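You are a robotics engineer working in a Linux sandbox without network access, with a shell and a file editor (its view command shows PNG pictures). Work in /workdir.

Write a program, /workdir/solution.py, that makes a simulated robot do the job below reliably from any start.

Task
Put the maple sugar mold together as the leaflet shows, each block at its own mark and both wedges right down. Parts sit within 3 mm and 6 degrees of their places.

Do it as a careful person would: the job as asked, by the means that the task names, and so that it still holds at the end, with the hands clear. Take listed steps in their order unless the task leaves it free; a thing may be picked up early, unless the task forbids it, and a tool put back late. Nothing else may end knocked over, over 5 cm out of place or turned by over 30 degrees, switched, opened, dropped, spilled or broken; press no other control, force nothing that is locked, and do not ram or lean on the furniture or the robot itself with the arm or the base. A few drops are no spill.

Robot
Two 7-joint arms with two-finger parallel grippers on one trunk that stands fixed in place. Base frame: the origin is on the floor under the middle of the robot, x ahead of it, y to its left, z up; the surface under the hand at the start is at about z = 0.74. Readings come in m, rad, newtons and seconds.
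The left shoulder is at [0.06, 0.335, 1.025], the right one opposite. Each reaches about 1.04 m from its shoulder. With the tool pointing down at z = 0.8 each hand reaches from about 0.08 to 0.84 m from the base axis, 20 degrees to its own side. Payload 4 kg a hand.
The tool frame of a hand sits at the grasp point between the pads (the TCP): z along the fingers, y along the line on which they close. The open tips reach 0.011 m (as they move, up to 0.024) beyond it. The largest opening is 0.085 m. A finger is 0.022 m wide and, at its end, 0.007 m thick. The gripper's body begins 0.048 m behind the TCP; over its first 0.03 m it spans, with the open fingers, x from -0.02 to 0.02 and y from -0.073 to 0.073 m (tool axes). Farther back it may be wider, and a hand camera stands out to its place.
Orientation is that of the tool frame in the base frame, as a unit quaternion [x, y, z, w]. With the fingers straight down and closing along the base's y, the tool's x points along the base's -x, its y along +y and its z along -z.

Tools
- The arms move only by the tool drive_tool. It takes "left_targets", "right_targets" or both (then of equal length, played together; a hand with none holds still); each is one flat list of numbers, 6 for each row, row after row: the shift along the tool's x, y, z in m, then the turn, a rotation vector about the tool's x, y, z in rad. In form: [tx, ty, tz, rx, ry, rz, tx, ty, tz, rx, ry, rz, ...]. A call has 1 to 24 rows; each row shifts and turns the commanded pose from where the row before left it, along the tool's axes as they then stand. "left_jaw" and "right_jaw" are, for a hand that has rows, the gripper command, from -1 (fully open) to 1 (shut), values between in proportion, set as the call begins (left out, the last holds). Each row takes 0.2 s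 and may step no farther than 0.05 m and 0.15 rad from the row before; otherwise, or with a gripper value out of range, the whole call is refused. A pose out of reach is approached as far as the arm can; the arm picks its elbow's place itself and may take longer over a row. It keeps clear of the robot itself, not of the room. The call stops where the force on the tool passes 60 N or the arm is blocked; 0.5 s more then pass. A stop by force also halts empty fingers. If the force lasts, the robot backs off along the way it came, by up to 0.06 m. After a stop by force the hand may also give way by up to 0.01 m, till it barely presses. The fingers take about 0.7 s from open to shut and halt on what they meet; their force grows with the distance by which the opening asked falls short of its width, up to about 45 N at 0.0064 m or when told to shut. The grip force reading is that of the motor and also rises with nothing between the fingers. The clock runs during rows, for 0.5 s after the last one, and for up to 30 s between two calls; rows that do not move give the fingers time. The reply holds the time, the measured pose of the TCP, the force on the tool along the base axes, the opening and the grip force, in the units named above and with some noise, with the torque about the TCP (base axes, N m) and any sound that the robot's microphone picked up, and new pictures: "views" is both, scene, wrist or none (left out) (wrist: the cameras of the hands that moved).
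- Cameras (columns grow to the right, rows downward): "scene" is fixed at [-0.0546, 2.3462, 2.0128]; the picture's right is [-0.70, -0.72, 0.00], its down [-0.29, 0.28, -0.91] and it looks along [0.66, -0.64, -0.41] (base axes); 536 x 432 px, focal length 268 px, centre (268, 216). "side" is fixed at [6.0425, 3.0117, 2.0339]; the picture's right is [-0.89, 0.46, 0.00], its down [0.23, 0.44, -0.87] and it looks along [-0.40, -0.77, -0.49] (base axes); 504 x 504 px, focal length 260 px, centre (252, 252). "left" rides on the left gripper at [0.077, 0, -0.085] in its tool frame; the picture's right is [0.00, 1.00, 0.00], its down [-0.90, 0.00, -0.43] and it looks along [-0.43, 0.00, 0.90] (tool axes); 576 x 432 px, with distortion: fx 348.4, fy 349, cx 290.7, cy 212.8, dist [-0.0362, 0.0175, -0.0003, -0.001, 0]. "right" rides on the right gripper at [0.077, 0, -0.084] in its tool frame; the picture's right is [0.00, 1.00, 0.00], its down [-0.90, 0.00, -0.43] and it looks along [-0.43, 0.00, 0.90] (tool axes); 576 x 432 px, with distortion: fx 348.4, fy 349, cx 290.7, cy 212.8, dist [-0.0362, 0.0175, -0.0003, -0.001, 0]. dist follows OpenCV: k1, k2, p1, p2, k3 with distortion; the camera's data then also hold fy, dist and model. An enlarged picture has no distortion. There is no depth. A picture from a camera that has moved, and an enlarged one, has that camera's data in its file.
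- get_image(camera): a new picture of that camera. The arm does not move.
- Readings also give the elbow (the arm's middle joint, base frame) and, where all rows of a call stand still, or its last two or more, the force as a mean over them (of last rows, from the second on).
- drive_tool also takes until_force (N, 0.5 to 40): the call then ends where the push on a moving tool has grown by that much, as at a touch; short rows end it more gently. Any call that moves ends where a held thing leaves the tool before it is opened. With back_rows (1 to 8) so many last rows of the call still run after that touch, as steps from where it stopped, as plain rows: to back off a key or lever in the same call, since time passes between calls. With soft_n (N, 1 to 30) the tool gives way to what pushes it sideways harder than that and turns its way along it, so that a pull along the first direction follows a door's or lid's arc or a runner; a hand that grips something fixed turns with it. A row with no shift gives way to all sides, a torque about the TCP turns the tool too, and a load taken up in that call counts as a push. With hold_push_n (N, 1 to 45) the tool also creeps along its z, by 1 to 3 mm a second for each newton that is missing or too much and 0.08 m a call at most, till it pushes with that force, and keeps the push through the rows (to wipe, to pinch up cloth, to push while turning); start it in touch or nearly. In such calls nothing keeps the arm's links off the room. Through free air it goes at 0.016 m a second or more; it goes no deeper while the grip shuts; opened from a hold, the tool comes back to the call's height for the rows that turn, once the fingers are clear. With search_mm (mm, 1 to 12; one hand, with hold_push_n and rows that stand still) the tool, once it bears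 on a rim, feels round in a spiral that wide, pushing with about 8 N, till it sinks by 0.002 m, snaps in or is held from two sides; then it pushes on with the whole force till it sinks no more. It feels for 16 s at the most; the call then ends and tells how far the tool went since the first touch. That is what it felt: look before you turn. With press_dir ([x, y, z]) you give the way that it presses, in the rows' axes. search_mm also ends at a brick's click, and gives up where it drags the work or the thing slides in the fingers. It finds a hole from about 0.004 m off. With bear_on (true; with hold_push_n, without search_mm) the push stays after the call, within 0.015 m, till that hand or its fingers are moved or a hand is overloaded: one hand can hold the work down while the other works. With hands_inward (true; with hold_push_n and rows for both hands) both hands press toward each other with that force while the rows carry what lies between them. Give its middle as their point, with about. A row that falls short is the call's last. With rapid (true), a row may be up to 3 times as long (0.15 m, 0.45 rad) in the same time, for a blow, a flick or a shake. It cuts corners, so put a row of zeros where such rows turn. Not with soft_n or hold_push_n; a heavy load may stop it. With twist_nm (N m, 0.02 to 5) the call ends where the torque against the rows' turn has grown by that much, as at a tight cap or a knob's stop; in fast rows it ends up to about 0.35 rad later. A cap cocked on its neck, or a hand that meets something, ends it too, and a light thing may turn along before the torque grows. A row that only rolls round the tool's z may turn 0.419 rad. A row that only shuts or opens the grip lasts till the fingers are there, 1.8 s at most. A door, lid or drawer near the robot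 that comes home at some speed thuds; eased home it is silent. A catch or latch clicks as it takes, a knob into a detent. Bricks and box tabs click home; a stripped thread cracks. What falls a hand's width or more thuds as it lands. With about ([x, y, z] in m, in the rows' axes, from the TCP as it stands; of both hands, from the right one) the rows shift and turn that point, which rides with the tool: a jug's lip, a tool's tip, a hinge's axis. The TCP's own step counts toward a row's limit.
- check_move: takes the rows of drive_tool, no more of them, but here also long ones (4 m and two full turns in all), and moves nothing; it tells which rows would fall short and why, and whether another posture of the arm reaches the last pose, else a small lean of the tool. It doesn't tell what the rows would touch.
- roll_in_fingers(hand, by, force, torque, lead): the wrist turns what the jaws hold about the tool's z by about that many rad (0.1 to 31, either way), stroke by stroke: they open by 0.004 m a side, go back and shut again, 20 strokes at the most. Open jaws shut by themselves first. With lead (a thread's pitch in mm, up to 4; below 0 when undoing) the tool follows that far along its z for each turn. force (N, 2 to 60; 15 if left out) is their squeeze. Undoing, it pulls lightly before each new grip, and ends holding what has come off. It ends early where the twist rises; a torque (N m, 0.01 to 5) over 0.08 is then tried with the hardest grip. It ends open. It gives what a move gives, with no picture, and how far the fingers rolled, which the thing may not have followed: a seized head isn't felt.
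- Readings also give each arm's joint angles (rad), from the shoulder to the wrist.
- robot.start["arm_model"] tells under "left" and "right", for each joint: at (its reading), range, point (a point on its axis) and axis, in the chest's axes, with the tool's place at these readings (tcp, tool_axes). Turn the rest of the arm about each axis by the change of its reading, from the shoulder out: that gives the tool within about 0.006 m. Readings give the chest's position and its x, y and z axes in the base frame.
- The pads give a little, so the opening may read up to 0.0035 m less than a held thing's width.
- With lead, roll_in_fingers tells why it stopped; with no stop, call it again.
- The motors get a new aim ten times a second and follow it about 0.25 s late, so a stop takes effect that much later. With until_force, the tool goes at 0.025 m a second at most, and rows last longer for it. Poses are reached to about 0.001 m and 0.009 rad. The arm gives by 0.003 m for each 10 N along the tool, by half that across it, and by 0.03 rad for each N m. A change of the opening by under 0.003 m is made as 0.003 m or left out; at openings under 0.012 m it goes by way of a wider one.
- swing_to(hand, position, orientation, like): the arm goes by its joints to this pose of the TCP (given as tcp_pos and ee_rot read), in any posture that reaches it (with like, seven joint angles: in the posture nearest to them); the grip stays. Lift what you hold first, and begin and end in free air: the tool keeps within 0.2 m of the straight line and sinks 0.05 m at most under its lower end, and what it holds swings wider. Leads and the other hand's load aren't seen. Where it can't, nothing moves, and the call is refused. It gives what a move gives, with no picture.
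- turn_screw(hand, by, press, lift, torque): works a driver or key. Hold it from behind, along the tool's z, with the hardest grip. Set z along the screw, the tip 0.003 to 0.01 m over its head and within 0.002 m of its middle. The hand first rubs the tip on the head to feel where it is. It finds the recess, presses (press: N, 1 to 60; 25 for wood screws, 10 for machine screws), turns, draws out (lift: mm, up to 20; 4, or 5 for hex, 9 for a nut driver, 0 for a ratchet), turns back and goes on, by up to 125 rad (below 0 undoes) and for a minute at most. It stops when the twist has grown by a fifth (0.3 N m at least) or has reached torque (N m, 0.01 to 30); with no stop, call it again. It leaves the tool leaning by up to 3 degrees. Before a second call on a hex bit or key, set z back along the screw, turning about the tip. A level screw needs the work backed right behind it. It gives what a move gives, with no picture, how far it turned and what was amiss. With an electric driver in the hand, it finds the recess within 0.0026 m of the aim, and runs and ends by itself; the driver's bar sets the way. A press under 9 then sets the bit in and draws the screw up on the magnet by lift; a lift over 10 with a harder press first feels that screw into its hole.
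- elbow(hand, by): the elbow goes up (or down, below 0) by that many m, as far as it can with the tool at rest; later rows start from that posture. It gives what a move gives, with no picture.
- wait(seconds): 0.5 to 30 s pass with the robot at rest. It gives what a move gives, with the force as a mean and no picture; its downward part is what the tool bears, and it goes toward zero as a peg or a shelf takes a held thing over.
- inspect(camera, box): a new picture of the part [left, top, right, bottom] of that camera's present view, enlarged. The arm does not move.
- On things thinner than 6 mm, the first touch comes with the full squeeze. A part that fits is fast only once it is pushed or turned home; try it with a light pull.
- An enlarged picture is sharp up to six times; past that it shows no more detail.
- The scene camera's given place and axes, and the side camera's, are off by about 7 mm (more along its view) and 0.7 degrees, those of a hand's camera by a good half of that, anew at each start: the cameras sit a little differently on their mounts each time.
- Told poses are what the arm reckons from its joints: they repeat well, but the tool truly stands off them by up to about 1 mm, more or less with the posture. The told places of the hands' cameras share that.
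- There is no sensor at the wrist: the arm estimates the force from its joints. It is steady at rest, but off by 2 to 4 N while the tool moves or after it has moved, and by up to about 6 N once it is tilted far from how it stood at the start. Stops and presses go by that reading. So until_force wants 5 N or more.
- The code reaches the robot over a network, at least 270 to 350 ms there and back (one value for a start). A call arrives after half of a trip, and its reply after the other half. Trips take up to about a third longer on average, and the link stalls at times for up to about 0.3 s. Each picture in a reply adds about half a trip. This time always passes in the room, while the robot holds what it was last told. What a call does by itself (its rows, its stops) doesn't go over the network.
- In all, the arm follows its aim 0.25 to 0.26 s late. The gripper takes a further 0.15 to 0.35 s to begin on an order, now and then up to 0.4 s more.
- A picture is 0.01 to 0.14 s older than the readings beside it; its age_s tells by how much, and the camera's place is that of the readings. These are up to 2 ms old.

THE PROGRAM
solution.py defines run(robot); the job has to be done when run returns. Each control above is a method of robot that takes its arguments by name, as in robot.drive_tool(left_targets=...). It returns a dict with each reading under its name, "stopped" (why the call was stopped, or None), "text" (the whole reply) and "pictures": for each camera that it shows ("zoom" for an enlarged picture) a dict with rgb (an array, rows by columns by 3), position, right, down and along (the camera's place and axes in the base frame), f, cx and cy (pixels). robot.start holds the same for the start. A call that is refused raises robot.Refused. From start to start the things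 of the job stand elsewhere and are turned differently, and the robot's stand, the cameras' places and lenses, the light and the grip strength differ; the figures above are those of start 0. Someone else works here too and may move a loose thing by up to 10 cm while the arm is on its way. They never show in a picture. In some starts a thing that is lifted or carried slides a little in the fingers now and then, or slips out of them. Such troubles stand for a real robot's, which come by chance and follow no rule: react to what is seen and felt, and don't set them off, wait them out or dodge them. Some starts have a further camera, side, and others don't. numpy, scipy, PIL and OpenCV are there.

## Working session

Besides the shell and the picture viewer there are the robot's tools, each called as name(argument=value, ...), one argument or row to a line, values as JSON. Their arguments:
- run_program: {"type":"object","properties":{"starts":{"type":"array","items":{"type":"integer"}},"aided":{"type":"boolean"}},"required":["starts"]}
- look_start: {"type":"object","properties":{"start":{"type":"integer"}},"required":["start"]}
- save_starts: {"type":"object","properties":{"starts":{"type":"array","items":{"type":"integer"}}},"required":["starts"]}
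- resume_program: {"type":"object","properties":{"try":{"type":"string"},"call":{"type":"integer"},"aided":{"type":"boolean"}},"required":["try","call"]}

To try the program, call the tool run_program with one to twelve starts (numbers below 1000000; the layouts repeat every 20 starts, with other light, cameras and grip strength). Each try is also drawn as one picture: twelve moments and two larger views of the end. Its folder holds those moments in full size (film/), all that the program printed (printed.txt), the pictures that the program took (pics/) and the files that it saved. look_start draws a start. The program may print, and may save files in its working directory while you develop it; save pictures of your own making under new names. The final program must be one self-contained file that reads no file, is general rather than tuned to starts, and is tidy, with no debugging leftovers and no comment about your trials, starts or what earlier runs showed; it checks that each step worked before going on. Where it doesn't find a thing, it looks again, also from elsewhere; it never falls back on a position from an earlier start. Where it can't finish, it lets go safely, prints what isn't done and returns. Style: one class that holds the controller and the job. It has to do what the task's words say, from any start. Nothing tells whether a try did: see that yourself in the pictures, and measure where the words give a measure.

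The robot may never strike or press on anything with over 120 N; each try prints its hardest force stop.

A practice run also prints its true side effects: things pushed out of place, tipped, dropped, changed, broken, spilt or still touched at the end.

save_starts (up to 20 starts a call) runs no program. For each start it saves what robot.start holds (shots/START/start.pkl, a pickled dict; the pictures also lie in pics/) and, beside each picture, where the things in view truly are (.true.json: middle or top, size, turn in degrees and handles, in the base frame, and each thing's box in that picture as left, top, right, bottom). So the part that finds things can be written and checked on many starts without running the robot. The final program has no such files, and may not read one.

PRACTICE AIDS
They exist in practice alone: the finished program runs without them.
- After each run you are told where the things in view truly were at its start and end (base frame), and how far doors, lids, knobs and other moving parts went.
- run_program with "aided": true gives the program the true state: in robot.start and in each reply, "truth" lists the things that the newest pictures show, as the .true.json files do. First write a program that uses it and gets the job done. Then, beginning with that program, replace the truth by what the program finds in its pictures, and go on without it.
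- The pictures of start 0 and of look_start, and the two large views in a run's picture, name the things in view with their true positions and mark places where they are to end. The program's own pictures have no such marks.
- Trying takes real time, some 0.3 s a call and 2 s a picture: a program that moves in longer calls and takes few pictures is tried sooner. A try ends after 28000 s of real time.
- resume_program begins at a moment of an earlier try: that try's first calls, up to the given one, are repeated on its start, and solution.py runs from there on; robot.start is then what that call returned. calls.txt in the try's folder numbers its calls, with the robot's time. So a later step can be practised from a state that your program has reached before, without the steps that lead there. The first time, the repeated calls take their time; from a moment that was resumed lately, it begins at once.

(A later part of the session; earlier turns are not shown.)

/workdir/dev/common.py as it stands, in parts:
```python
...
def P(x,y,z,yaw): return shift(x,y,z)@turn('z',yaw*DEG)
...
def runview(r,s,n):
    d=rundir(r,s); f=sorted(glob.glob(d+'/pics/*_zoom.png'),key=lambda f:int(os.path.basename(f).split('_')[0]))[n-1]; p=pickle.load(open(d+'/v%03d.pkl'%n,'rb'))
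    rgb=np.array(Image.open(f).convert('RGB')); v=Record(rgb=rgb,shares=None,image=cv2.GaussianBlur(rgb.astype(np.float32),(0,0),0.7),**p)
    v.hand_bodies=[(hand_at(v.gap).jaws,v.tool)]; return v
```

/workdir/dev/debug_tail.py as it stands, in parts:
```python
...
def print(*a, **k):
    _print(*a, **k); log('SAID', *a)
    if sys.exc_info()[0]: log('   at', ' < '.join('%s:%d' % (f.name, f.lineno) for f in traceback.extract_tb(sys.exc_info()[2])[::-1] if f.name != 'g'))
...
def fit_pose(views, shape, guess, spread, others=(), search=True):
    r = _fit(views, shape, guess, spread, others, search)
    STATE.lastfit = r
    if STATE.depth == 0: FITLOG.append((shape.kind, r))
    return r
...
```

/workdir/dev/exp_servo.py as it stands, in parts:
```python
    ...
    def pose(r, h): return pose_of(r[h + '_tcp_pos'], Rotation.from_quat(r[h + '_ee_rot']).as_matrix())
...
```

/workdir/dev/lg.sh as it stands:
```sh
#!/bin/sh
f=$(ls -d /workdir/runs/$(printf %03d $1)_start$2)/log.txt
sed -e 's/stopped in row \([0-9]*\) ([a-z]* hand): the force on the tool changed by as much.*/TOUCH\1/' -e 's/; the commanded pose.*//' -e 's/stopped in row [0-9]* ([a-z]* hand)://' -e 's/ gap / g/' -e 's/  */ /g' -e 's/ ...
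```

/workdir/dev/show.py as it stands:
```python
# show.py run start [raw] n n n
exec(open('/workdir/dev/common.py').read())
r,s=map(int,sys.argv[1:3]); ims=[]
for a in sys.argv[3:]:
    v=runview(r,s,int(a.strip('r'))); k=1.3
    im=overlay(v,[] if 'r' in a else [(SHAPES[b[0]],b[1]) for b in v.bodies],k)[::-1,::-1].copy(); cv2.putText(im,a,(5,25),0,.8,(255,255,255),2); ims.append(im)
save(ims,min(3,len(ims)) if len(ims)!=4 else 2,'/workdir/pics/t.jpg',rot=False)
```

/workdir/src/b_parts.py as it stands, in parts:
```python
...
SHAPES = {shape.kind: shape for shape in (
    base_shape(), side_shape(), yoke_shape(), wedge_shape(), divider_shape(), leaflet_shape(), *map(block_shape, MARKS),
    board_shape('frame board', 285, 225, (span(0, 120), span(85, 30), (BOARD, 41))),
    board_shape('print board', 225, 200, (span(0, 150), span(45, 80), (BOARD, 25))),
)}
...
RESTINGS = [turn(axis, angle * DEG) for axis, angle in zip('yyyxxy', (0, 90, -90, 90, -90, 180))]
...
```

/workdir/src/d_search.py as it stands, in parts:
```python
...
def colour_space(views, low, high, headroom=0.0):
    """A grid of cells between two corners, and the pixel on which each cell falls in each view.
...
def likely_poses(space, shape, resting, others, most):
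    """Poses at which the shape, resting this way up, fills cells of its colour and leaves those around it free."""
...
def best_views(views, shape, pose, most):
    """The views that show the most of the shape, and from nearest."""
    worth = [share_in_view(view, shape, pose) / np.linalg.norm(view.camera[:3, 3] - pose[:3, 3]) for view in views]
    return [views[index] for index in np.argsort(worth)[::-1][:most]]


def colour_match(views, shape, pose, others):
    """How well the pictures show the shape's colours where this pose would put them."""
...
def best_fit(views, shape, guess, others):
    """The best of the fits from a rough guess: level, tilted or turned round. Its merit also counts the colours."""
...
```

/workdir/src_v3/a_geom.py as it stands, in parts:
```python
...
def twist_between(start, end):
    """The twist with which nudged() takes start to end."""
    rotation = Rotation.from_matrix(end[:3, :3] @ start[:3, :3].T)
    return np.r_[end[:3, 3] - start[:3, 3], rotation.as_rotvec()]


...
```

```bash
cd /workdir && dev/lg.sh 21 29 | grep -v "pic \|drive" | head -60 | cut -c1-200
```

```text
CHECKPOINT 0
SURVEY
STOCK 3s missing {'base': 1, 'leaflet': 1, 'print board': 1, 'frame board': 1, 'side': 2, 'divider': 3, 'tree': 1, 'heart': 1, 'star': 1, 'wedge': 2, 'yoke': 2} lost True table 0.7400
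STOCK 3s missing {'base': 1, 'leaflet': 1, 'print board': 1, 'frame board': 1, 'side': 2, 'divider': 3, 'tree': 1, 'heart': 1, 'star': 1, 'wedge': 2, 'yoke': 2} lost True table 0.7400
SAID Setback: the base is not to be seen.
 at advance:1720 < build:1745
CHECKPOINT 100
RECOVER
SURVEY
STOCK 2s missing {'base': 1, 'leaflet': 1, 'print board': 1, 'frame board': 1, 'side': 2, 'divider': 3, 'tree': 1, 'heart': 1, 'star': 1, 'wedge': 2, 'yoke': 2} lost True table 0.7400
STOCK 3s missing {'base': 1, 'leaflet': 1, 'print board': 1, 'frame board': 1, 'side': 2, 'divider': 3, 'tree': 1, 'heart': 1, 'star': 1, 'wedge': 2, 'yoke': 2} lost True table 0.7400
CHECKPOINT 200
SURVEY
STOCK 3s missing {'base': 1, 'leaflet': 1, 'print board': 1, 'frame board': 1, 'side': 2, 'divider': 3, 'tree': 1, 'heart': 1, 'star': 1, 'wedge': 2, 'yoke': 2} lost True table 0.7400
STOCK 3s missing {'base': 1, 'leaflet': 1, 'print board': 1, 'frame board': 1, 'side': 2, 'divider': 3, 'tree': 1, 'heart': 1, 'star': 1, 'wedge': 2, 'yoke': 2} lost True table 0.7400
SAID Setback: the base is not to be seen.
 at advance:1720 < build:1745
CHECKPOINT 300
RECOVER
SURVEY
 CHECK left h (row 10: joint 4, 6 at its end (1 is at the shoulder); short by 0.008 m and 0.052 rad; no clear posture reaches the last pose from here; it does with the tool turned by [-0.209, -0.14, 0
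 CHECK left h (row 11: joint 4, 6 at its end (1 is at the shoulder); short by 0.0 m and 0.087 rad; no clear posture reaches the last pose from here; it does with the tool turned by [-0.209, -0.14, 0.0
 CHECK left h (row 13: joint 6 at its end (1 is at the shoulder); short by 0.01 m and 0.0 rad; no clear posture reaches the last pose from here; it does with the tool turned by [-0.209, -0.14, 0.052] 
 CHECK left h (row 17: joint 4, 6 at its end (1 is at the shoulder); short by 0.008 m and 0.0 rad; no clear posture reaches the last pose from here; it does with the tool turned by [-0.209, -0.14, 0.0
 CHECK left h (row 16: joint 6 at its end (1 is at the shoulder); short by 0.01 m and 0.0 rad; no clear posture reaches the last pose from here; it does with the tool turned by [-0.209, -0.14, 0.052] 
STOCK 3s missing {'base': 1, 'leaflet': 1, 'print board': 1, 'frame board': 1, 'side': 2, 'divider': 3, 'tree': 1, 'heart': 1, 'star': 1, 'wedge': 2, 'yoke': 2} lost True table 0.7400
STOCK 3s missing {'base': 1, 'leaflet': 1, 'print board': 1, 'frame board': 1, 'side': 2, 'divider': 3, 'tree': 1, 'heart': 1, 'star': 1, 'wedge': 2, 'yoke': 2} lost True table 0.7400
CHECKPOINT 401
SURVEY
 CHECK right (row 10: joint 4, 6 at its end (1 is at the shoulder); short by 0.011 m and 0.052 rad; no clear posture reaches the last pose from here; it does with the tool turned by [0.209, -0.14, -0.
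 CHECK right (row 11: joint 4, 6 at its end (1 is at the shoulder); short by 0.0 m and 0.122 rad; no clear posture reaches the last pose from here; it does with the tool turned by [0.209, -0.14, -0.05
 CHECK right (row 13: joint 4, 6 at its end (1 is at the shoulder); short by 0.012 m and 0.0 rad; no clear posture reaches the last pose from here; it does with the tool turned by [0.209, -0.14, -0.07
 CHECK right (row 17: joint 4, 6 at its end (1 is at the shoulder); short by 0.011 m and 0.0 rad; no clear posture reaches the last pose from here; it does with the tool turned by [0.209, -0.14, -0.07
 CHECK right (row 16: joint 4, 6 at its end (1 is at the shoulder); short by 0.012 m and 0.0 rad; no clear posture reaches the last pose from here; it does with the tool turned by [0.209, -0.14, -0.05
STOCK 24s missing {} lost False table 0.7400
 + base [668.94 -17.55 772.46] [163. -0. 0.] 
 + leaflet [952.5 -21.94 876.59] [-88. 0. -0.] 
 + print board [673.84 -299.22 754.16] [-85. -0. -0.] 
 + frame board [670.78 305.49 761.36] [-92. -0. -0.] 
 + side [580.4 309.41 773.25] [-92. -0. -0.] 
 + side [632.58 307.26 772.83] [88. 0. -0.] 
 + divider [718.48 -295.44 783.05] [95. 1. -0.] 
 + divider [723.56 -355.36 782.94] [95. 1. -0.] 
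 + divider [713.35 -235.54 783.17] [95. 0. -0.] 
 + tree [525.45 -382.24 748.19] [110. 0. 0.] 
 + heart [553.43 -201.75 755.5 ] [96. 1. -16.] 
 + star [574.39 -272.3 758.84] [-114. -0. -0.] 
 + wedge [754.96 267.47 779.98] [-92. 0. -0.] 
 + wedge [756.12 337.3 781.4 ] [-85. 0. -0.] 
 + yoke [743.32 432.41 766.06] [150. 0. 6.] 
 + yoke [750.32 152.19 765.96] [-123. 0. -6.] 
CHECKPOINT 446
CHOOSE base right [] cost 2.39 tip [-87.59 3.5 39.79] dir [-0.26 0. -0.97] w 64 [78. 74.] lean [15. 15.] of 494 0.4s
 see base 0.92 587 n3 [-0.55 0.11 0.09 -0.38 0.33 0.06] base 0.92 586 base 0.92 587 base 0.64 466
 see base 0.87 426 n1 [0.01 0.09 -0.08 -0.04 0.13 -0. ] base 0.87 426
 see base 0.89 501 n1 [1.37 -0.4 -0.16 0.02 -0.22 -0.42]
CHECKPOINT 466
CHOOSE tree right ['tree block'] cost 0.97 tip [0. 0. 4.5] dir [0. 0. -1.] w 54 [76. 64.] lean [0. 0.] of 1954 0.6s
 see tree 0.95 285 n5 [-1.06 0.5 -1.47 0.37 0.35 0.01]
 see tree 0.95 285 n1 [-0.12 0.33 -0.11 0.04 0.11 -0.04]
```

View /workdir/runs/021_start39/film.png

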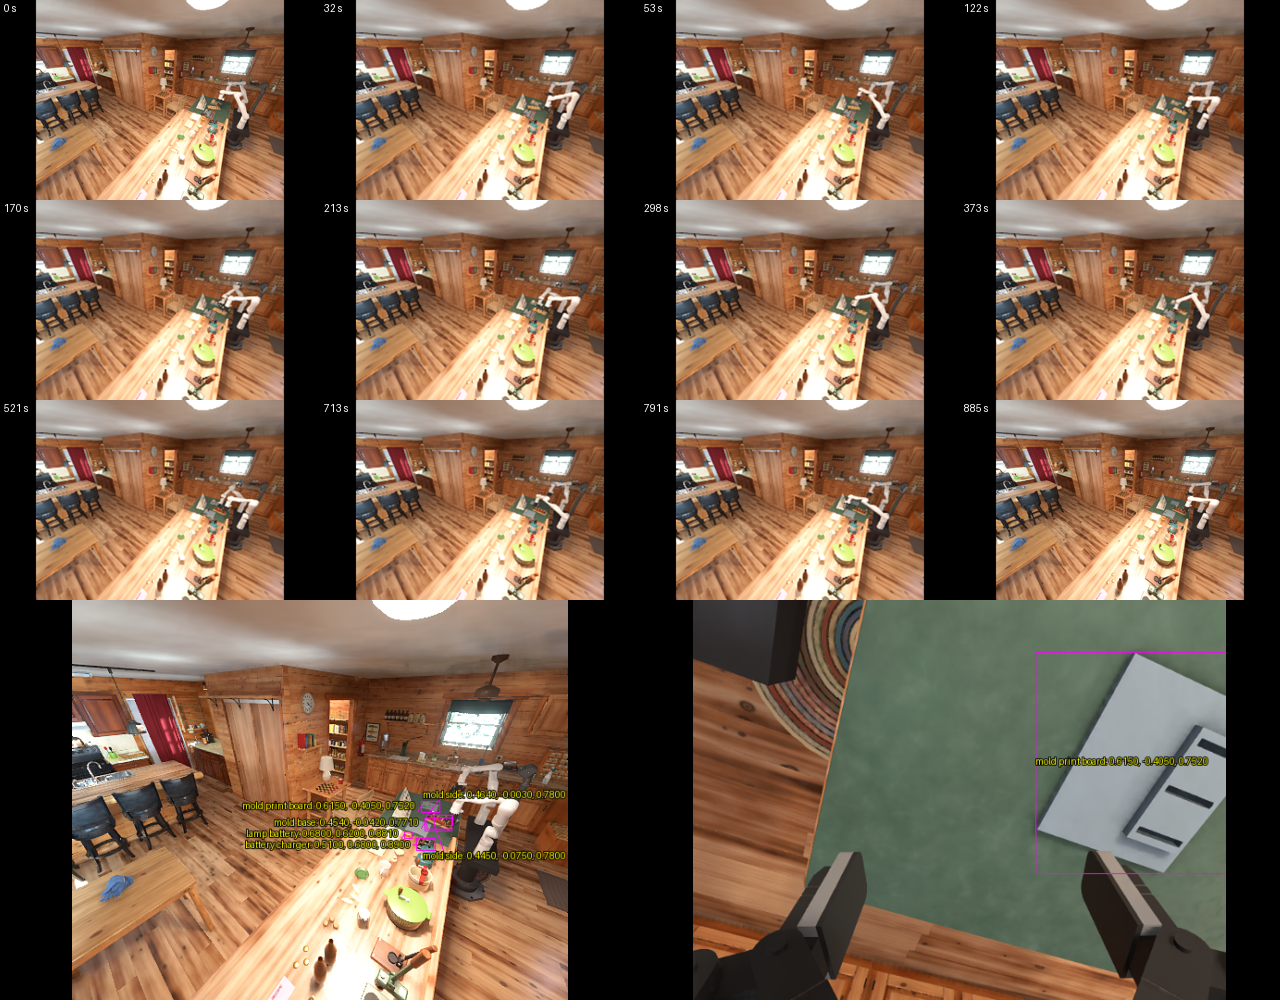

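```bash
cd /workdir && cat dev/common.py dev/show.py | head -90; ls runs/021_start29/pics | head -5; python dev/show.py 21 29 1 2 3 4 5 6 7 8 9
```

```text
import sys,json,glob,pickle,os
src=''.join(open(f).read() for f in sorted(glob.glob('/workdir/src/[a-e]*.py')))
exec(src)
from PIL import Image
np.set_printoptions(precision=2,suppress=True,linewidth=170)
def view_from(p):
    cam=pose_of(p['position'],Rotation.from_matrix(np.array([p['right'],p['down'],p['along']]).T).as_matrix())
    rgb=p['rgb']; c=np.array([p['cx'],p['cy']])-0.5
    if 'dist' in p:
        K=np.array([[p['f'],0,c[0]],[0,p['fy'],c[1]],[0,0,1]]); K2=K.copy(); K2[1,1]=p['f']
        rgb=cv2.undistort(rgb,K,np.array(p['dist']),None,K2)
    return Record(rgb=rgb,image=cv2.GaussianBlur(rgb.astype(np.float32),(0,0),0.7),camera=cam,told=cam,shares=None,focal=p['f'],centre=c,hand_bodies=[])
def load_pkl(f): return view_from(pickle.load(open(f,'rb'))[0])
def load_png(f):
    p=json.load(open(f[:-4]+'.json')); p['rgb']=np.array(Image.open(f).convert('RGB')); return view_from(p)
def overlay(view,bodies,k=2):
    im=cv2.resize(view.rgb,None,fx=k,fy=k,interpolation=cv2.INTER_CUBIC)
    for sh,po in bodies:
        P=apply(po,sh.points); ok=unobstructed(view,apply(po,sh.probes),list(bodies)+list(view.hand_bodies))&(np.einsum('nki,ni->nk',sh.normals,sh.points-apply(inverse(po),view.camera[:3,3])).prod(1)<=0)
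        for u in project(view,P[ok]):
            if np.abs(u).max()<5000: cv2.circle(im,tuple(np.rint(((u+.5)*k-.5)*16).astype(int).tolist()),12,(0,255,255),-1,cv2.LINE_AA,4)
    return im
def save(ims,cols,out,rot=True):
    h=max(i.shape[0] for i in ims); w=max(i.shape[1] for i in ims)
    W=np.zeros((h*((len(ims)+cols-1)//cols),w*cols,3),np.uint8)
    for i,im in enumerate(ims):
        if rot: im=im[::-1,::-1]
        W[(i//cols)*h:(i//cols)*h+im.shape[0],(i%cols)*w:(i%cols)*w+im.shape[1]]=im
    Image.fromarray(W).save(out,quality=90)
def P(x,y,z,yaw): return shift(x,y,z)@turn('z',yaw*DEG)
def rectify(view,plane,xs,ys,res=0.2):
    X,Y=np.meshgrid(np.arange(xs[0],xs[1],res),np.arange(ys[1],ys[0],-res))
    u=project(view,apply(plane,np.stack([X,Y,0*X],-1)*MM)).astype(np.float32)
    return cv2.remap(view.rgb,u,None,cv2.INTER_CUBIC)
def gridded(view,plane,xs,ys,res=0.2,g=10):
    im=rectify(view,plane,xs,ys,res); ov=im.copy()
    for x in np.arange(np.ceil(xs[0]/g)*g,xs[1],g):
        u=int(round((x-xs[0])/res)); cv2.line(ov,(u,0),(u,im.shape[0]),(0,255,255),1); cv2.putText(im,'%d'%x,(u+2,12),0,0.4,(255,255,255),1); cv2.putText(ov,'%d'%x,(u+2,12),0,0.4,(255,255,255),1)
    for y in np.arange(np.ceil(ys[0]/g)*g,ys[1],g):
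        v=int(round((ys[1]-y)/res)); cv2.line(ov,(0,v),(im.shape[1],v),(0,255,255),1); cv2.putText(im,'%d'%y,(2,v-2),0,0.4,(255,255,255),1); cv2.putText(ov,'%d'%y,(2,v-2),0,0.4,(255,255,255),1)
    return cv2.addWeighted(im,.65,ov,.35,0)
from scipy.spatial import cKDTree
def dimfit(build,params,groups,iters=5,free=None,show=None,spread=[.004]*3+[.01]*3):
    """groups: list of [views, pose, others]"""
    names=free or list(params)
    for it in range(iters):
        sh=build(**params); D=[]
        for n in names:
            s2=build(**{**params,n:params[n]+0.01}); d,i=cKDTree(np.c_[s2.points,np.abs(s2.directions)*1e-3]).query(np.c_[sh.points,np.abs(sh.directions)*1e-3]); dd=(s2.points[i]-sh.points)/0.01; dd[d>5e-5]=0; D.append(dd)
        D=np.stack(D,2); K=len(names); N=K+6*len(groups)
        A=[];b=[];w=[]
        for g,G in enumerate(groups):
            r=fit_pose(G[0],sh,G[1],spread,G[2] if len(G)>2 else (),search=it==0); G[1]=r.pose
            if it==iters-1: print(' support %.2f'%r.support,end='')
            for v in G[0]:
                ch,st,sl=edge_profiles(v,sh,r.pose,G[2] if len(G)>2 else (),8,5000)
                off,wt=nearest_edges(st,np.zeros(len(ch)))
                row=np.zeros((len(ch),N)); row[:,:K]=np.einsum('ni,nik->nk',sl[:,:3]@r.pose[:3,:3],D[ch]); row[:,K+6*g:K+6*g+6]=sl
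                A.append(row);b.append(off);w.append(wt)
        A=np.vstack(A);b=np.concatenate(b);w=np.concatenate(w);x=np.zeros(N)
        pr=np.r_[np.ones(K)*0.5,np.tile(np.array(spread)**-2.,len(groups))]
        for wd in (3,2,1.5,1,1):
            t=w/(1+((b-A@x)/wd)**2)**2; H=(A.T*t)@A+np.diag(pr); x=np.linalg.solve(H,A.T@(t*b))
        for i,n in enumerate(names): params[n]+=x[i]
        for g,G in enumerate(groups): G[1]=nudged(G[1],x[K+6*g:K+6*g+6])
    sd=np.sqrt(np.diag(np.linalg.inv(H)))
    print('\n',', '.join('%s %.2f(%.2f)'%(n,params[n],sd[i]) for i,n in enumerate(names)))
    return build(**params)
def L(r,*ns): return [load_pkl(glob.glob(f'/workdir/runs/{r:03d}_*/{n}.pkl')[0]) for n in ns]
def dataset(s):
    f=f'/workdir/runs/007_start{s}/views.pkl' if s else '/workdir/runs/006_start0/views.pkl'
    V=pickle.load(open(f,'rb'))[:11]; out=[]; truth=[]
    for p in V:
        v=view_from(p); v.hand=p['hand']; v.tool=p['tool']; v.gap=p['gap']; out.append(v)
        for t in p.get('truth') or []:
            if not any(t['name']==u['name'] and np.abs(np.subtract(t['centre'],u['centre'])).max()<.004 for u in truth): truth.append(t)
    return out,truth
NAMES={'mold base':'base','tree block':'tree','heart block':'heart','star block':'star','divider':'divider','mold side':'side','yoke':'yoke','wedge':'wedge','mold frame board':'frame board','mold print board':'print board'}
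def truth_pose(t):
    sh=SHAPES[NAMES[t['name']]]
    return P(*t['centre'],t['yaw'])@shift(*(-(sh.low+sh.high)/2))
STARTS=[0,2,4,6,7,10,14,16,17]
def reference():
    R=pickle.load(open('/workdir/dev/ref.pkl','rb'))
    H=make_shape("hand",smooth=hand_solids(.085)[:7],step=50)
    for V,_ in R.values():
        for v in V: v.image=cv2.GaussianBlur(v.rgb.astype(np.float32),(0,0),0.7); v.hand_bodies=[(H,v.tool)]; v.shares=None
    return R
def layout(s):
    T=[]
000_left.json
000_left.png
000_right.json
000_right.png
000_scene.json
```

View /workdir/pics/t.jpg

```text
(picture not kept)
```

```bash
cd /workdir && sed -n 90,140p dev/common.py; cat > /tmp/t1.py <<'EOF'
exec(open('/workdir/dev/common.py').read())
V=[runview(21,29,n) for n in range(1,11)]
V=[v[0] if isinstance(v,tuple) else v for v in V]
space=colour_space(V,(0.2,-0.72,0.742),(1.05,0.72,0.83),0.02)
sh=SHAPES['base']
for g in likely_poses(space,sh,RESTINGS[0],[],9):
    f=best_fit(V,sh,g,[])
    print(g[:3,3],np.degrees(np.arctan2(g[1,0],g[0,0])).round(),'->',f.pose[:3,3]*1e3,np.degrees(np.arctan2(f.pose[1,0],f.pose[0,0])).round(),'%.2f %.2f %d'%(f.merit,f.support,f.count), colour_match(best_views(V,sh,g,4),sh,f.pose,[]))
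T=P(.669,-.018,.74,163)
for v in V:
    f=fit_pose([v],sh,T,[0.008]*3+[0.015]*3); print(v.hand,'%.2f %d'%(f.support,f.count),twist_between(T,f.pose)*np.array([1e3]*3+[57]*3))
EOF
python /tmp/t1.py
```

```text
    T=[]
    for f in sorted(glob.glob(f'/workdir/shots/{s}/pics/*.true.json')):
        d=json.load(open(f)); d=d if isinstance(d,list) else d.get('things',d)
        for t in d:
            if 'centre' in t and not any(t['name']==u['name'] and np.abs(np.subtract(t['centre'],u['centre'])).max()<.004 for u in T): T.append(t)
    return T
def plan_image(bodies,label='',k=420):
    im=np.full((int(k*.95),int(k*1.3),3),255,np.uint8)
    uv=lambda p:np.c_[(0.65-p[:,1])*k,(1.1-p[:,0])*k].astype(np.int32)
    col={'base':(230,180,100),'side':(190,80,50),'yoke':(70,40,20),'wedge':(255,0,255),'divider':(200,140,0),'leaflet':(200,200,200),'tree':(0,160,0),'heart':(255,0,0),'star':(220,220,0)}
    for n,p in sorted(bodies,key=lambda b:'board' not in b[0]):
        for i,so in enumerate(SHAPES[n].solids):
            h=cv2.convexHull(uv(apply(p,so))); cv2.fillConvexPoly(im,h,col.get(n,(150,180,220)))
            if n=='base' or 'board' in n: cv2.polylines(im,[h],True,(0,0,0))
    for g in (1,-1): cv2.circle(im,tuple(uv(np.array([[.06,.335*g]]))[0].tolist()),int(.70*k),(0,0,255))
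    cv2.putText(im,label,(5,20),0,.7,(0,0,0),2); return im
def rundir(r,s): return glob.glob(f'/workdir/runs/{r:03d}_start{s}*')[0]
def runview(r,s,n):
    d=rundir(r,s); f=sorted(glob.glob(d+'/pics/*_zoom.png'),key=lambda f:int(os.path.basename(f).split('_')[0]))[n-1]; p=pickle.load(open(d+'/v%03d.pkl'%n,'rb'))
    rgb=np.array(Image.open(f).convert('RGB')); v=Record(rgb=rgb,shares=None,image=cv2.GaussianBlur(rgb.astype(np.float32),(0,0),0.7),**p)
    v.hand_bodies=[(hand_at(v.gap).jaws,v.tool)]; return v
[ 0.67 -0.02  0.74] 164.0 -> [665.06 -20.11 732.7 ] 163.0 0.46 0.48 4001 0.7725404862669
[ 0.66 -0.02  0.74] -15.0 -> [664.58 -21.08 735.89] -16.0 0.38 0.40 4118 0.7312294447372755
[ 0.69 -0.03  0.74] 161.0 -> [670.33 -20.07 742.19] 163.0 0.46 0.51 3920 0.6284678207372305
[ 0.71 -0.03  0.74] -18.0 -> [700.85 -29.71 743.04] -17.0 0.30 0.33 4002 0.6397384755498644
[ 0.74 -0.04  0.74] -19.0 -> [746.95 -42.27 740.42] -17.0 0.23 0.28 3753 0.45292050617935475
[ 0.58 -0.    0.74] 164.0 -> [580.01   6.2  743.56] 163.0 0.22 0.27 3799 0.39613543627287806
[ 0.75 -0.05  0.74] 166.0 -> [761.68 -46.79 740.66] 163.0 0.27 0.31 3566 0.4978065583840987
[0.59 0.   0.74] -16.0 -> [613.15  -3.61 743.47] -17.0 0.30 0.35 3767 0.509366845377847
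[ 0.67 -0.01  0.74] 143.0 -> [663.09 -18.14 740.01] 162.0 0.35 0.37 3989 0.7558868418323061
right 0.92 698 [ -2.35  -5.44 -10.66  -0.42   0.06   0.46]
right 0.86 1052 [ 3.13 -4.45 -5.62 -0.52 -0.34  0.36]
right 0.93 939 [-4.41 -3.23 -6.4  -0.36  0.45  0.57]
right 0.92 987 [-6.55  0.21 -7.32 -0.06  0.8   0.43]
right 0.88 276 [-9.58 -2.94 -6.87 -0.34  0.36  0.32]
left 0.91 508 [ 0.82  0.19  2.43 -0.54  0.16  0.52]
left 0.92 907 [-3.44  0.07  3.61  0.02 -0.07  0.5 ]
left 0.93 723 [-0.68 -1.99  4.42  0.14  0.41  0.45]
left 0.90 1023 [ 1.48 -2.16  2.44  0.17  0.23  0.49]
left 0.00 0 [0. 0. 0. 0. 0. 0.]
```

```bash
cd /workdir && ls shots runs/021_start29 | head -40 | tr '\n' ' '; ls dev; nproc; cat dev/twin1.py | head -40
```

```text
runs/021_start29: calls.txt film film.png log.txt pics printed.txt solution.py state0.pkl state100.pkl state200.pkl state300.pkl state401.pkl state446.pkl state466.pkl state481.pkl state505.pkl state520.pkl state540.pkl state557.pkl state574.pkl state589.pkl state611.pkl state626.pkl state648.pkl state665.pkl state683.pkl state698.pkl state716.pkl state732.pkl state750.pkl state769.pkl state792.pkl state809.pkl state832.pkl state848.pkl state863.pkl state875.pkl state890.pkl state905.pkl cal1.py
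cal2.py
col.py
common.py
debug_tail.py
det1.py
det2.py
det3.py
ed.py
exp_servo.py
lg.sh
m1.py
m2.py
m3.py
m4.py
make.sh
ref.pkl
ref.py
seat1.py
seat2.py
show.py
survey_tail.py
t.py
twin1.py
v1.py
wedge1.py
2
exec(open('/workdir/dev/common.py').read())
import re
res={}
for r,ss in ((18,(0,2,3,7,11,12)),(20,(1,4,5,6,10,16,17,22))):
  for s in ss:
    L=open(rundir(r,s)+'/log.txt').read().split('\n'); n=0; todo=[]
    for i,l in enumerate(L):
        if l.startswith('  pic'): n=int(l.split()[1])
        m=re.match(r'    see (\w+) \S+ \d+ n(\d)',l)
        if m and m[1] in('yoke','side') and 'drive' in L[i+1] and L[i-1].startswith('  pic') and int(m[2]) in(3,5): todo.append((n,m[1],'hover'))
        if l.startswith('SEATED') and ('yoke' in l or 'side' in l) and 'see base' in L[i-2]: todo.append((n,l.split()[-1],l[7:]))
    for n,kind,what in todo:
        v=runview(r,s,n); c=[b for b in v.bodies if b[0]==kind and (what=='hover' or b[2]==what)]
        b=min(c,key=lambda b:np.linalg.norm(b[1][:3,3]-v.tool[:3,3])); sh=SHAPES[kind]; o=[(SHAPES[x[0]],x[1]) for x in v.bodies if x is not b]
        f=fit_pose([v],sh,b[1],[.001]*3+[.01]*3,o); g=fit_pose([v],sh,f.pose@look_alikes(sh,f.pose)[0],[.002]*3+[.02]*3,o)
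        d=f.count*(f.support-.5)-g.count*(g.support-.5)
        res.setdefault((kind,what=='hover'),[]).append((round(d),r,s,n))
for k,v in res.items(): v.sort(); print(k,v[:6],[x[0] for x in v[6:]])
st=pickle.load(open('runs/020_start16/state460.pkl','rb'))[0]
V=[runview(20,16,n) for n in range(1,11)]
for v in V: v.camera=v.tool@st['mount'][v.hand]
B=[(SHAPES[b[0]],b[1]) for b in V[-1].bodies if b[0] not in('wedge','yoke')]
sp=colour_space(V,(.55,.1,.742),(.8,.55,.83),.02)
for p in likely_poses(sp,SHAPES['wedge'],np.eye(4),B,8):
    f=best_fit(V,SHAPES['wedge'],p,B); print(p[:3,3]*1e3,heading(p@DOWN).round(2),f.pose[:3,3]*1e3,'%.2f %.2f'%(f.merit,f.support),f.count)
for p in find(V,sp,SHAPES['wedge'],2,B): print(p[:3,3]*1e3,p[2,:3])
f=best_fit(V,SHAPES['wedge'],P(.6605,.3345,.752,-90),B); print(f.merit,f.support,f.count)
f=best_fit(V,SHAPES['wedge'],[t for t in st['things'] if t.kind=='wedge' and not t.seat][0].pose,B); print(f.merit,f.support,f.count)
```

```bash
cd /workdir && dev/lg.sh 21 28 | grep -n "drive.* l .* q \|SEATED\|CHOOSE\|SAID\|SWING\|RECOVER\|PUT_DOWN\|HAND_OVER" | sed -e 's/err \[[^]]*\] F \[[^]]*\]//' | cut -c1-150 | head -120
```

```text
3: drive t3 l 11  g85.1 q [1.7 -0.6 1.4 1.9 0.6 1.4 1.4] est 2.2 el [0.11 0.57 1.37] 
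15: drive t35 l 10  g85.1 q [2.4 -0.9 1.5 1.4 0.8 1.8 2.2] est 2.9 el [0.31 0.54 1.3 ] 
17: drive t41 l 10  g85.1 q [3. -0.9 1.6 1.5 1. 1.5 1.9] est 2.6 el [0.38 0.35 1.3 ] 
29: drive t50 l 13  g85.1 q [2.8 -0.7 1.9 1.3 0.8 1.6 1.1] est 1.6 el [0.33 0.42 1.34] 
73:CHOOSE none of 800 1.2s
98:CHOOSE none of 800 0.1s
123:CHOOSE none of 800 0.1s
148:CHOOSE none of 800 0.1s
173:CHOOSE none of 800 0.1s
198:CHOOSE none of 800 0.1s
224:CHOOSE none of 800 0.1s
249:CHOOSE none of 800 0.1s
274:CHOOSE none of 800 0.1s
299:CHOOSE none of 800 0.1s
324:CHOOSE none of 800 0.1s
349:CHOOSE none of 800 0.1s
375:CHOOSE none of 800 0.1s
400:CHOOSE none of 800 0.1s
425:CHOOSE none of 800 0.1s
450:CHOOSE none of 800 0.1s
475:CHOOSE none of 800 0.1s
500:CHOOSE none of 800 0.1s
502: drive t248 l 9  g85.1 q [1.7 -0.6 1.4 1.9 0.6 1.4 1.5] est 2.2 el [0.1 0.57 1.37] 
503:CHOOSE star right ['star block'] cost 0.95 tip [0. 0. 4.5] dir [0. 0. -1.] w 54 [76. 64.] lean [0. 0.] of 2120 0.7s
517:CHOOSE star right ['star block'] cost 0.00 tip [-0.29 0.58 4.73] dir [-0. -0. -1.] w 54 [64.] lean [0.] of 1 0.0s
545:SEATED star block
547:CHOOSE tree right ['tree block'] cost 1.07 tip [0. 0. 4.5] dir [0. 0. -1.] w 54 [76. 64.] lean [0. 0.] of 1320 0.1s
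561:CHOOSE tree right ['tree block'] cost 0.08 tip [-0.44 0.65 5.08] dir [-0. -0.01 -1. ] w 54 [64.] lean [0.] of 1 0.0s
591:SEATED tree block
596:CHOOSE heart right ['heart block'] cost 1.65 tip [0. 0. 4.5] dir [0. 0. -1.] w 54 [76. 64.] lean [16. 0.] of 800 0.3s
610:CHOOSE heart right ['heart block'] cost 0.00 tip [0.39 0.55 4.92] dir [-0. -0. -1.] w 54 [64.] lean [0.] of 1 0.0s
633:SEATED heart block
636:CHOOSE side left ['marked-edge side'] cost 0.68 tip [-12. 0. 21.5] dir [0. 0. -1.] w 18 [40. 28.] lean [0. 0.] of 2316 0.6s
637: drive t442 l 24  g40.3 q [2.6 -0.6 2.6 1.7 0.4 0.9 -1.4] est -1.1 el [0.27 0.45 1.37] 
651:CHOOSE side left ['marked-edge side'] cost 0.06 tip [-11.95 -0.5 21.49] dir [-0. -0. -1.] w 18 [28.] lean [0.] of 2 0.0s
652: drive t462 l 14  g17.9 q [3.1 -1. 2.1 1.3 0.8 1.3 -1.1] est -0.5 el [0.41 0.34 1.26] 
681:SEATED marked-edge side
707:CHOOSE none of 716 0.3s
708: drive t518 l 17  g28.2 q [1.9 -1. 1.1 1.9 0.9 1.8 1. ] est 2.2 el [0.19 0.66 1.25] 
716:CHOOSE side left [] cost 2.01 tip [44.1 0. 24.81] dir [-0.26 0. -0.97] w 18 [40.] lean [15.] of 1 0.0s
717: drive t530 l 24  g40.0 q [2.3 -0.9 2.1 1.4 0.6 1.4 -1.2] est -0.7 el [0.3 0.57 1.28] 
732:CHOOSE none of 0 0.0s
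744:HAND_OVER
745: drive t555 l 15  g17.9 q [3. -0.8 2.3 1.7 0.2 0.9 -2.4] est -1.8 el [0.37 0.36 1.31] 
760: drive t586 l 24  g30.1 q [2.2 -0.9 1.2 2. 0.9 1.7 -0. ] est 0.9 el [0.26 0.59 1.29] 
761: drive t588 l 8  g30.1 q [1.9 -1. 1.1 1.9 0.9 1.8 1.1] est 2.2 el [0.18 0.66 1.26] 
765:CHOOSE side right ['plain-edge side'] cost 0.54 tip [-22.4 0.43 36.84] dir [0.25 0. -0.97] w 18 [28.] lean [15.] of 1 0.0s
796:SEATED plain-edge side
798:CHOOSE divider right ['divider after the tree'] cost 0.79 tip [0. 0. 36.5] dir [0. -0. -1.] w 8 [30. 18.] lean [0. 0.] of 9826 0.0s
813:CHOOSE divider right ['divider after the tree'] cost 0.00 tip [-0.76 0.21 35.71] dir [0. 0. -1.] w 8 [18.] lean [0.] of 6 0.0s
837:SEATED divider after the tree
839:CHOOSE divider right ['divider after the heart'] cost 0.79 tip [0. 0. 36.5] dir [0. -0. -1.] w 8 [30. 18.] lean [0. 0.] of 4472 0.0s
854:CHOOSE divider right ['divider after the heart'] cost 0.00 tip [-0.62 0.56 35.83] dir [0. -0. -1.] w 8 [18.] lean [0.] of 4 0.0s
878:SEATED divider after the heart
880:CHOOSE divider right ['divider after the star'] cost 0.79 tip [0. 0. 36.5] dir [0. -0. -1.] w 8 [30. 18.] lean [0. 0.] of 800 0.0s
896:CHOOSE divider right ['divider after the star'] cost 0.00 tip [0.86 -1.58 35.79] dir [-0. -0.01 -1. ] w 8 [18.] lean [1.] of 2 0.0s
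920:SEATED divider after the star
948:CHOOSE none of 1798 3.7s
950:CHOOSE yoke left [] cost 0.61 tip [0. -2.99 23.84] dir [0. -0.26 -0.97] w 22 [44.] lean [9.] of 388 0.0s
951: drive t837 l 21  g44.2 q [2.5 -1.1 2.1 1. 1.1 1.3 -0.8] est -0.3 el [0.38 0.53 1.21] 
964:CHOOSE none of 1 0.0s
966:PUT_DOWN
967:CHOOSE yoke left [] cost 2.25 tip [0.35 -2.33 22.2 ] dir [-0. -0.25 -0.97] w 22 [34.] lean [14.] of 162 0.1s
968: drive t858 l 14  g22.1 q [1.8 -1.2 1.7 2.1 1.2 1.1 0.3] est 1.9 el [0.16 0.7 1.2 ] 
973:RECOVER
975: drive t874 l 24  g84.8 q [1.9 -0.3 2.1 2. 0.3 1. -1.8] est -1.5 el [0.11 0.45 1.42] 
978: drive t884 l 24  g84.8 q [1.6 -0.8 1.4 2. 0.8 1.2 0.1] est 1.1 el [0.09 0.63 1.32] 
979: drive t888 l 16  g84.8 q [2. -1.1 1.4 1.6 0.8 1.8 1.8] est 2.8 el [0.23 0.66 1.21] 
981: drive t894 l 11  g84.8 q [2.1 -0.7 1.5 2. 0.8 1.4 0.9] est 1.7 el [0.2 0.57 1.34] 
1017:CHOOSE none of 2000 4.1s
1022:CHOOSE yoke left [] cost 0.97 tip [0. -9.4 23.73] dir [0. 0.26 -0.97] w 22 [44.] lean [15.] of 1 0.0s
1023: drive t924 l 11  g44.8 q [2.4 -0.8 2. 1.9 1. 1.3 0.2] est 0.8 el [0.3 0.53 1.31] 
1036:CHOOSE none of 2 0.0s
1042:HAND_OVER
1043: drive t946 l 23  g22.1 q [2.3 -0.4 2.3 2.1 -0.1 0.6 -1.6] est -1.1 el [0.19 0.45 1.41] 
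1059: drive t978 l 24  g33.6 q [1.9 -0.7 1.4 1.9 0.7 1.5 0.5] est 1.3 el [0.16 0.57 1.35] 
1060: drive t980 l 7  g33.6 q [1.9 -0.9 1.2 1.9 0.8 1.7 1.2] est 2.2 el [0.16 0.64 1.29] 
1064:CHOOSE yoke right ['star-end yoke'] cost 1.43 tip [0.48 55.73 32.78] dir [-0.01 -0.26 -0.97] w 22 [32.] lean [15.] of 2 0.0s
1094:SEATED star-end yoke
1122:CHOOSE none of 400 1.4s
1134:CHOOSE yoke left [] cost 1.47 tip [0. -34.26 23.77] dir [0. 0.26 -0.97] w 22 [44.] lean [20.] of 1 0.0s
1135: drive t1055 l 12  g43.5 q [3. -1.1 1.9 1.5 1.4 1.5 1.1] est 1.6 el [0.43 0.39 1.21] 
1148:CHOOSE none of 1 0.0s
1177:PUT_DOWN
1178:CHOOSE yoke left [] cost 1.78 tip [0.59 -33.53 24. ] dir [-0. 0.26 -0.97] w 22 [34.] lean [15.] of 160 0.0s
1179: drive t1084 l 8  g22.1 q [2.8 -1.2 1.8 1.6 1.5 1.3 1.8] est 2.5 el [0.44 0.45 1.17] 
1184:RECOVER
1186: drive t1099 l 24  g85.1 q [2.9 -1. 2.1 0.9 0.8 1.7 -0.6] est -0.2 el [0.42 0.39 1.24] 
1187: drive t1103 l 15  g85.1 q [2.9 -0.8 2.4 1. 0.5 1.4 -2.3] est -2.0 el [0.37 0.38 1.31] 
1189: drive t1110 l 24  g85.1 q [2.8 -1. 1.8 1. 1. 1.6 0.4] est 0.9 el [0.41 0.42 1.24] 
1190: drive t1114 l 15  g85.1 q [3. -1.2 1.6 0.7 1.2 1.9 2.3] est 2.7 el [0.45 0.37 1.19] 
1192: drive t1119 l 9  g85.1 q [3.1 -1.1 1.7 1. 1.1 1.7 1.3] est 1.8 el [0.43 0.35 1.22] 
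1223:CHOOSE none of 400 1.3s
1224: drive t1142 l 12  g85.1 q [1.8 -0.9 1.2 1.9 0.8 1.7 1.2] est 2.2 el [0.16 0.64 1.29] 
1232:CHOOSE yoke left [] cost 1.41 tip [0. 7.96 28.47] dir [0. 0.26 -0.97] w 22 [44.] lean [15.] of 1 0.0s
1233: drive t1151 l 13  g44.5 q [2.8 -1.2 1.7 1.4 1.5 1.4 1.9] est 2.6 el [0.44 0.44 1.17] 
1248:CHOOSE none of 1 0.0s
1259:HAND_OVER
1261: drive t1176 l 24  g22.1 q [2.9 -1.1 1.9 1.1 1. 1.5 -0.5] est 0.0 el [0.43 0.4 1.21] 
1262: drive t1181 l 19  g22.1 q [2.6 -1. 2. 1.5 0.6 0.9 -2.2] est -1.4 el [0.36 0.49 1.27] 
1277: drive t1211 l 24  g33.6 q [2.2 -1. 1.3 1.8 0.9 1.8 0.3] est 1.2 el [0.26 0.61 1.27] 
1278: drive t1213 l 7  g33.6 q [1.9 -1. 1.1 1.9 0.8 1.8 1.1] est 2.2 el [0.18 0.65 1.27] 
1282:CHOOSE yoke right ['tree-end yoke'] cost 1.54 tip [0.55 60.24 31.27] dir [-0.01 -0.5 -0.87] w 22 [32.] lean [30.] of 1 0.0s
1312:SEATED tree-end yoke
1320:CHOOSE wedge left ['star-end wedge'] cost 1.33 tip [0. -0. 46.5] dir [0. -0. -1.] w 22 [44. 32.] lean [0. 0.] of 2892 0.2s
1321: drive t1270 l 16  g43.5 q [2.7 -1.2 2. 0.8 1. 1.6 -0.2] est 0.1 el [0.41 0.5 1.2 ] 
1336:CHOOSE wedge left ['star-end wedge'] cost 0.01 tip [-0.58 1.16 48.34] dir [0. -0.02 -1. ] w 22 [32.] lean [1.] of 4 0.0s
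1337: drive t1291 l 15  g22.1 q [3.1 -0.6 2.3 1.7 0.5 1. -2.6] est -2.2 el [0.31 0.33 1.37] 
1378:SAID Setback: the star-end wedge does not go in.
1381:RECOVER
1382: drive t1346 l 24  g22.1 q [2. -1. 1.1 1.9 0.9 1.8 0.5] est 1.7 el [0.22 0.64 1.25] 
1396:CHOOSE wedge left ['star-end wedge'] cost 0.06 tip [0.82 0.12 46.34] dir [-0.01 0.01 -1. ] w 22 [32.] lean [1.] of 4 0.0s
1397: drive t1384 l 11  g22.1 q [2.9 -0.9 1.8 1.7 0.9 1.4 0.2] est 0.9 el [0.39 0.38 1.28] 
1438:SAID Setback: the star-end wedge does not go in.
1441:RECOVER
1442: drive t1439 l 12  g22.1 q [1.9 -1. 1.1 1.9 0.8 1.7 1.1] est 2.2 el [0.17 0.65 1.27] 
1454:PUT_DOWN
1456:CHOOSE wedge left [] cost 2.05 tip [-0.34 2.45 49.21] dir [-0.02 -0.12 -0.99] w 22 [34.] lean [7.] of 167 0.0s
1457: drive t1478 l 19  g22.1 q [2.2 -0.7 2. 2.2 0.8 0.9 -0.9] est -0.1 el [0.21 0.54 1.36] 
1462:RECOVER
```

```bash
cd /workdir && for d in runs/018_* runs/020_* runs/021_*; do echo -n "$d "; grep -m1 "drive t[0-9]* l .* q " $d/log.txt | sed -e 's/.*q \[/L[/' -e 's/est.*//' | tr -d '\n';  grep -m1 "drive t[0-9]* r .* q " $d/log.txt | sed -e 's/.*q \[/R[/' -e 's/est.*//' ; done; python - <<'EOF'
import pickle,glob,numpy as np
np.set_printoptions(precision=2,suppress=True,linewidth=170)
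for f in sorted(glob.glob('/workdir/shots/*/start.pkl'),key=lambda f:int(f.split('/')[-2])):
    s=pickle.load(open(f,'rb')); print(f.split('/')[-2],np.array(s['left_joint angles']),np.array(s['left_tcp_pos']),np.array(s['right_joint angles']),np.array(s['right_tcp_pos']))
print([j['range'] for j in s['arm_model']['left']['joints']] if 'joints' in s['arm_model']['left'] else s['arm_model']['left'])
EOF
```

```text
runs/018_start0 runs/018_start11 runs/018_start12 runs/018_start2 runs/018_start3 runs/018_start7 runs/020_start1 L[-0.6  0.1 -0.4  1.8  0.   1.2  2.2] R[ 0.   0.7 -1.1  1.5  0.7  1.3  2.1] 
runs/020_start10 L[-0.2  0.1  0.   1.8 -0.   1.2  2.2] R[ 0.   0.7 -1.2  1.5  0.8  1.4  2.1] 
runs/020_start16 L[-0.4  0.1 -0.1  1.8  0.   1.2  2.2] R[ 0.1  0.6 -0.9  1.5  0.6  1.2  2.3] 
runs/020_start17 L[-0.3  0.1  0.   1.8 -0.   1.2  2.2] R[ 0.1  0.6 -1.1  1.5  0.7  1.3  2.2] 
runs/020_start22 L[-0.5  0.1 -0.2  1.8  0.   1.2  2.2] R[ 0.1  0.6 -1.1  1.5  0.7  1.3  2.2] 
runs/020_start4 L[-1.1  0.2 -0.9  1.8  0.2  1.2  2. ] R[ 0.1  0.6 -0.9  1.5  0.6  1.2  2.3] 
runs/020_start5 L[-0.4  0.1 -0.2  1.8  0.   1.2  2.2] R[ 0.1  0.6 -1.   1.5  0.7  1.3  2.2] 
runs/020_start6 L[-0.5  0.1 -0.2  1.8  0.   1.2  2.2] R[ 0.1  0.6 -0.9  1.5  0.6  1.2  2.2] 
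runs/021_start28 L[ 1.7 -0.6  1.4  1.9  0.6  1.4  1.4] R[-0.3  0.4 -0.5  1.3  0.2  1.5  2.8] 
runs/021_start29 L[-0.8  0.1 -0.5  1.8  0.1  1.2  2.2] R[ 0.1  0.6 -1.   1.5  0.7  1.3  2.2] 
runs/021_start33 L[-0.4  0.1 -0.1  1.8  0.   1.2  2.2] R[ 0.   0.7 -1.2  1.5  0.8  1.3  2.1] 
runs/021_start34 L[-0.5  0.1 -0.3  1.8  0.   1.2  2.2] R[ 0.   0.7 -1.2  1.5  0.8  1.4  2.1] 
runs/021_start35 L[-0.5  0.1 -0.2  1.8  0.   1.2  2.2] R[ 0.   0.7 -1.1  1.5  0.7  1.3  2.1] 
runs/021_start36 L[-0.7  0.1 -0.5  1.8  0.1  1.2  2.2] R[ 0.1  0.6 -1.   1.5  0.6  1.3  2.2] 
runs/021_start38 L[-0.3  0.1 -0.   1.9  0.   1.2  2.2] R[ 0.   0.7 -1.1  1.5  0.7  1.3  2.1] 
runs/021_start39 L[-0.6  0.1 -0.3  1.8  0.   1.2  2.2] R[ 0.   0.7 -1.3  1.5  0.8  1.4  2.1] 
runs/021_start42 L[-0.5  0.1 -0.2  1.8  0.   1.2  2.2] R[ 0.   0.7 -1.2  1.5  0.8  1.3  2.1] 
0 [-0.06  0.37 -0.42  1.45  0.15  1.36  2.78] [0.49 0.23 1.04] [-0.49  0.73 -1.08  1.38  0.64  1.4   2.56] [ 0.56 -0.29  0.98]
1 [-0.07  0.56 -0.71  1.38  0.36  1.33  2.49] [0.52 0.16 1.  ] [-0.56  0.57 -1.23  1.51  0.54  1.44  2.45] [ 0.48 -0.25  1.03]
2 [ 0.21  0.36 -0.45  1.36  0.15  1.45  2.48] [0.45 0.11 1.07] [-0.71  0.55 -1.39  1.47  0.54  1.56  2.49] [ 0.46 -0.28  1.08]
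3 [ 0.17  0.62 -0.52  1.27  0.3   1.32  2.46] [0.53 0.1  0.98] [-0.69  0.56 -1.38  1.47  0.55  1.56  2.48] [ 0.47 -0.28  1.07]
4 [-0.73  0.42 -1.22  1.47  0.39  1.52  2.67] [0.45 0.3  1.09] [-0.22  0.56 -0.87  1.43  0.43  1.35  2.47] [ 0.51 -0.19  1.01]
5 [-0.03  0.26 -0.56  1.52  0.14  1.4   2.6 ] [0.43 0.17 1.07] [-0.47  0.55 -1.13  1.47  0.5   1.44  2.47] [ 0.49 -0.24  1.04]
6 [-0.18  0.39 -0.55  1.56  0.21  1.24  2.74] [0.49 0.24 1.  ] [-0.27  0.55 -0.89  1.48  0.43  1.32  2.49] [ 0.5 -0.2  1. ]
7 [-0.19  0.51 -0.73  1.5   0.35  1.27  2.56] [0.5  0.2  0.99] [-0.43  0.59 -1.1   1.51  0.53  1.37  2.43] [ 0.49 -0.23  1.01]
8 [-0.21  0.44 -0.64  1.55  0.27  1.24  2.67] [0.49 0.23 1.  ] [-0.2   0.29 -0.8   1.49  0.21  1.45  2.54] [ 0.42 -0.18  1.08]
9 [-0.2   0.45 -0.72  1.4   0.3   1.41  2.62] [0.5  0.21 1.05] [-0.56  0.54 -1.25  1.4   0.51  1.56  2.49] [ 0.48 -0.25  1.08]
10 [ 0.3   0.37 -0.36  1.32  0.13  1.48  2.49] [0.45 0.1  1.08] [-0.68  0.61 -1.41  1.51  0.6   1.52  2.42] [ 0.47 -0.27  1.05]
11 [-0.04  0.39 -0.44  1.38  0.16  1.41  2.74] [0.5  0.22 1.06] [-0.38  0.6  -0.94  1.4   0.48  1.38  2.58] [ 0.53 -0.25  1.01]
12 [-0.27  0.56 -0.9   1.47  0.44  1.33  2.47] [0.51 0.2  1.  ] [-0.17  0.54 -0.81  1.39  0.39  1.37  2.5 ] [ 0.51 -0.18  1.02]
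13 [ 0.3   0.37 -0.37  1.29  0.13  1.5   2.49] [0.45 0.1  1.09] [ 0.69  0.67  1.31  1.57 -0.65  1.41 -2.46] [ 0.52 -0.36  0.99]
14 [-0.04  0.36 -0.39  1.44  0.14  1.37  2.79] [0.49 0.23 1.05] [-0.24  0.5  -0.87  1.36  0.38  1.45  2.54] [ 0.5  -0.2   1.05]
15 [-0.61  0.48 -1.45  1.57  0.48  1.52  2.29] [0.41 0.21 1.08] [-0.53  0.51 -1.19  1.39  0.47  1.55  2.52] [ 0.48 -0.25  1.08]
16 [-0.08  0.34 -0.38  1.5   0.13  1.32  2.83] [0.48 0.25 1.04] [-0.2   0.55 -0.87  1.34  0.41  1.44  2.48] [ 0.51 -0.18  1.04]
17 [ 0.3   0.4  -0.38  1.38  0.15  1.39  2.46] [0.45 0.09 1.05] [-0.46  0.56 -1.15  1.45  0.51  1.46  2.45] [ 0.49 -0.23  1.04]
18 [ 0.24  0.43 -0.48  1.42  0.2   1.34  2.41] [0.45 0.08 1.03] [-0.49  0.46 -0.96  1.61  0.39  1.27  2.61] [ 0.47 -0.26  1.  ]
19 [-0.06  0.56 -0.73  1.32  0.37  1.39  2.48] [0.52 0.15 1.02] [-0.73  0.66 -1.47  1.58  0.65  1.5   2.38] [ 0.46 -0.28  1.04]
{'at': [-0.05585, 0.56287, -0.72867, 1.3247, 0.36966, 1.38893, 2.48151], 'range': [[-3.05433, 3.05433], [-2.19911, 2.19911], [-3.05433, 3.05433], [0.03491, 2.53073], [-3.05433, 3.05433], [-2.04204, 2.04204], [-3.05433, 3.05433]], 'point': [[0.06, 0.33, -0.1284], [0.0597, 0.3354, 0.0], [0.1714, 0.348, 0.1779], [0.2802, 0.3493, 0.3581], [0.4388, 0.2186, 0.3229], [0.521, 0.1546, 0.3038], [0.521, 0.1544, 0.1363]], 'axis': [[0.0, 0.0, -1.0], [-0.0559, 0.9984, 0.0], [0.5328, 0.0298, 0.8457], [0.5206, 0.7763, -0.3553], [0.7769, -0.6034, -0.18], [0.6134, 0.7898, 0.0001], [0.0007, -0.0004, -1.0]], 'slides': [False, False, False, False, False, False, False], 'tcp': [0.5211, 0.1543, -0.0057], 'tool_axes': [[-1.0, 0.0002, -0.0007], [0.0002, 1.0, -0.0004], [0.0007, -0.0004, -1.0]]}
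```

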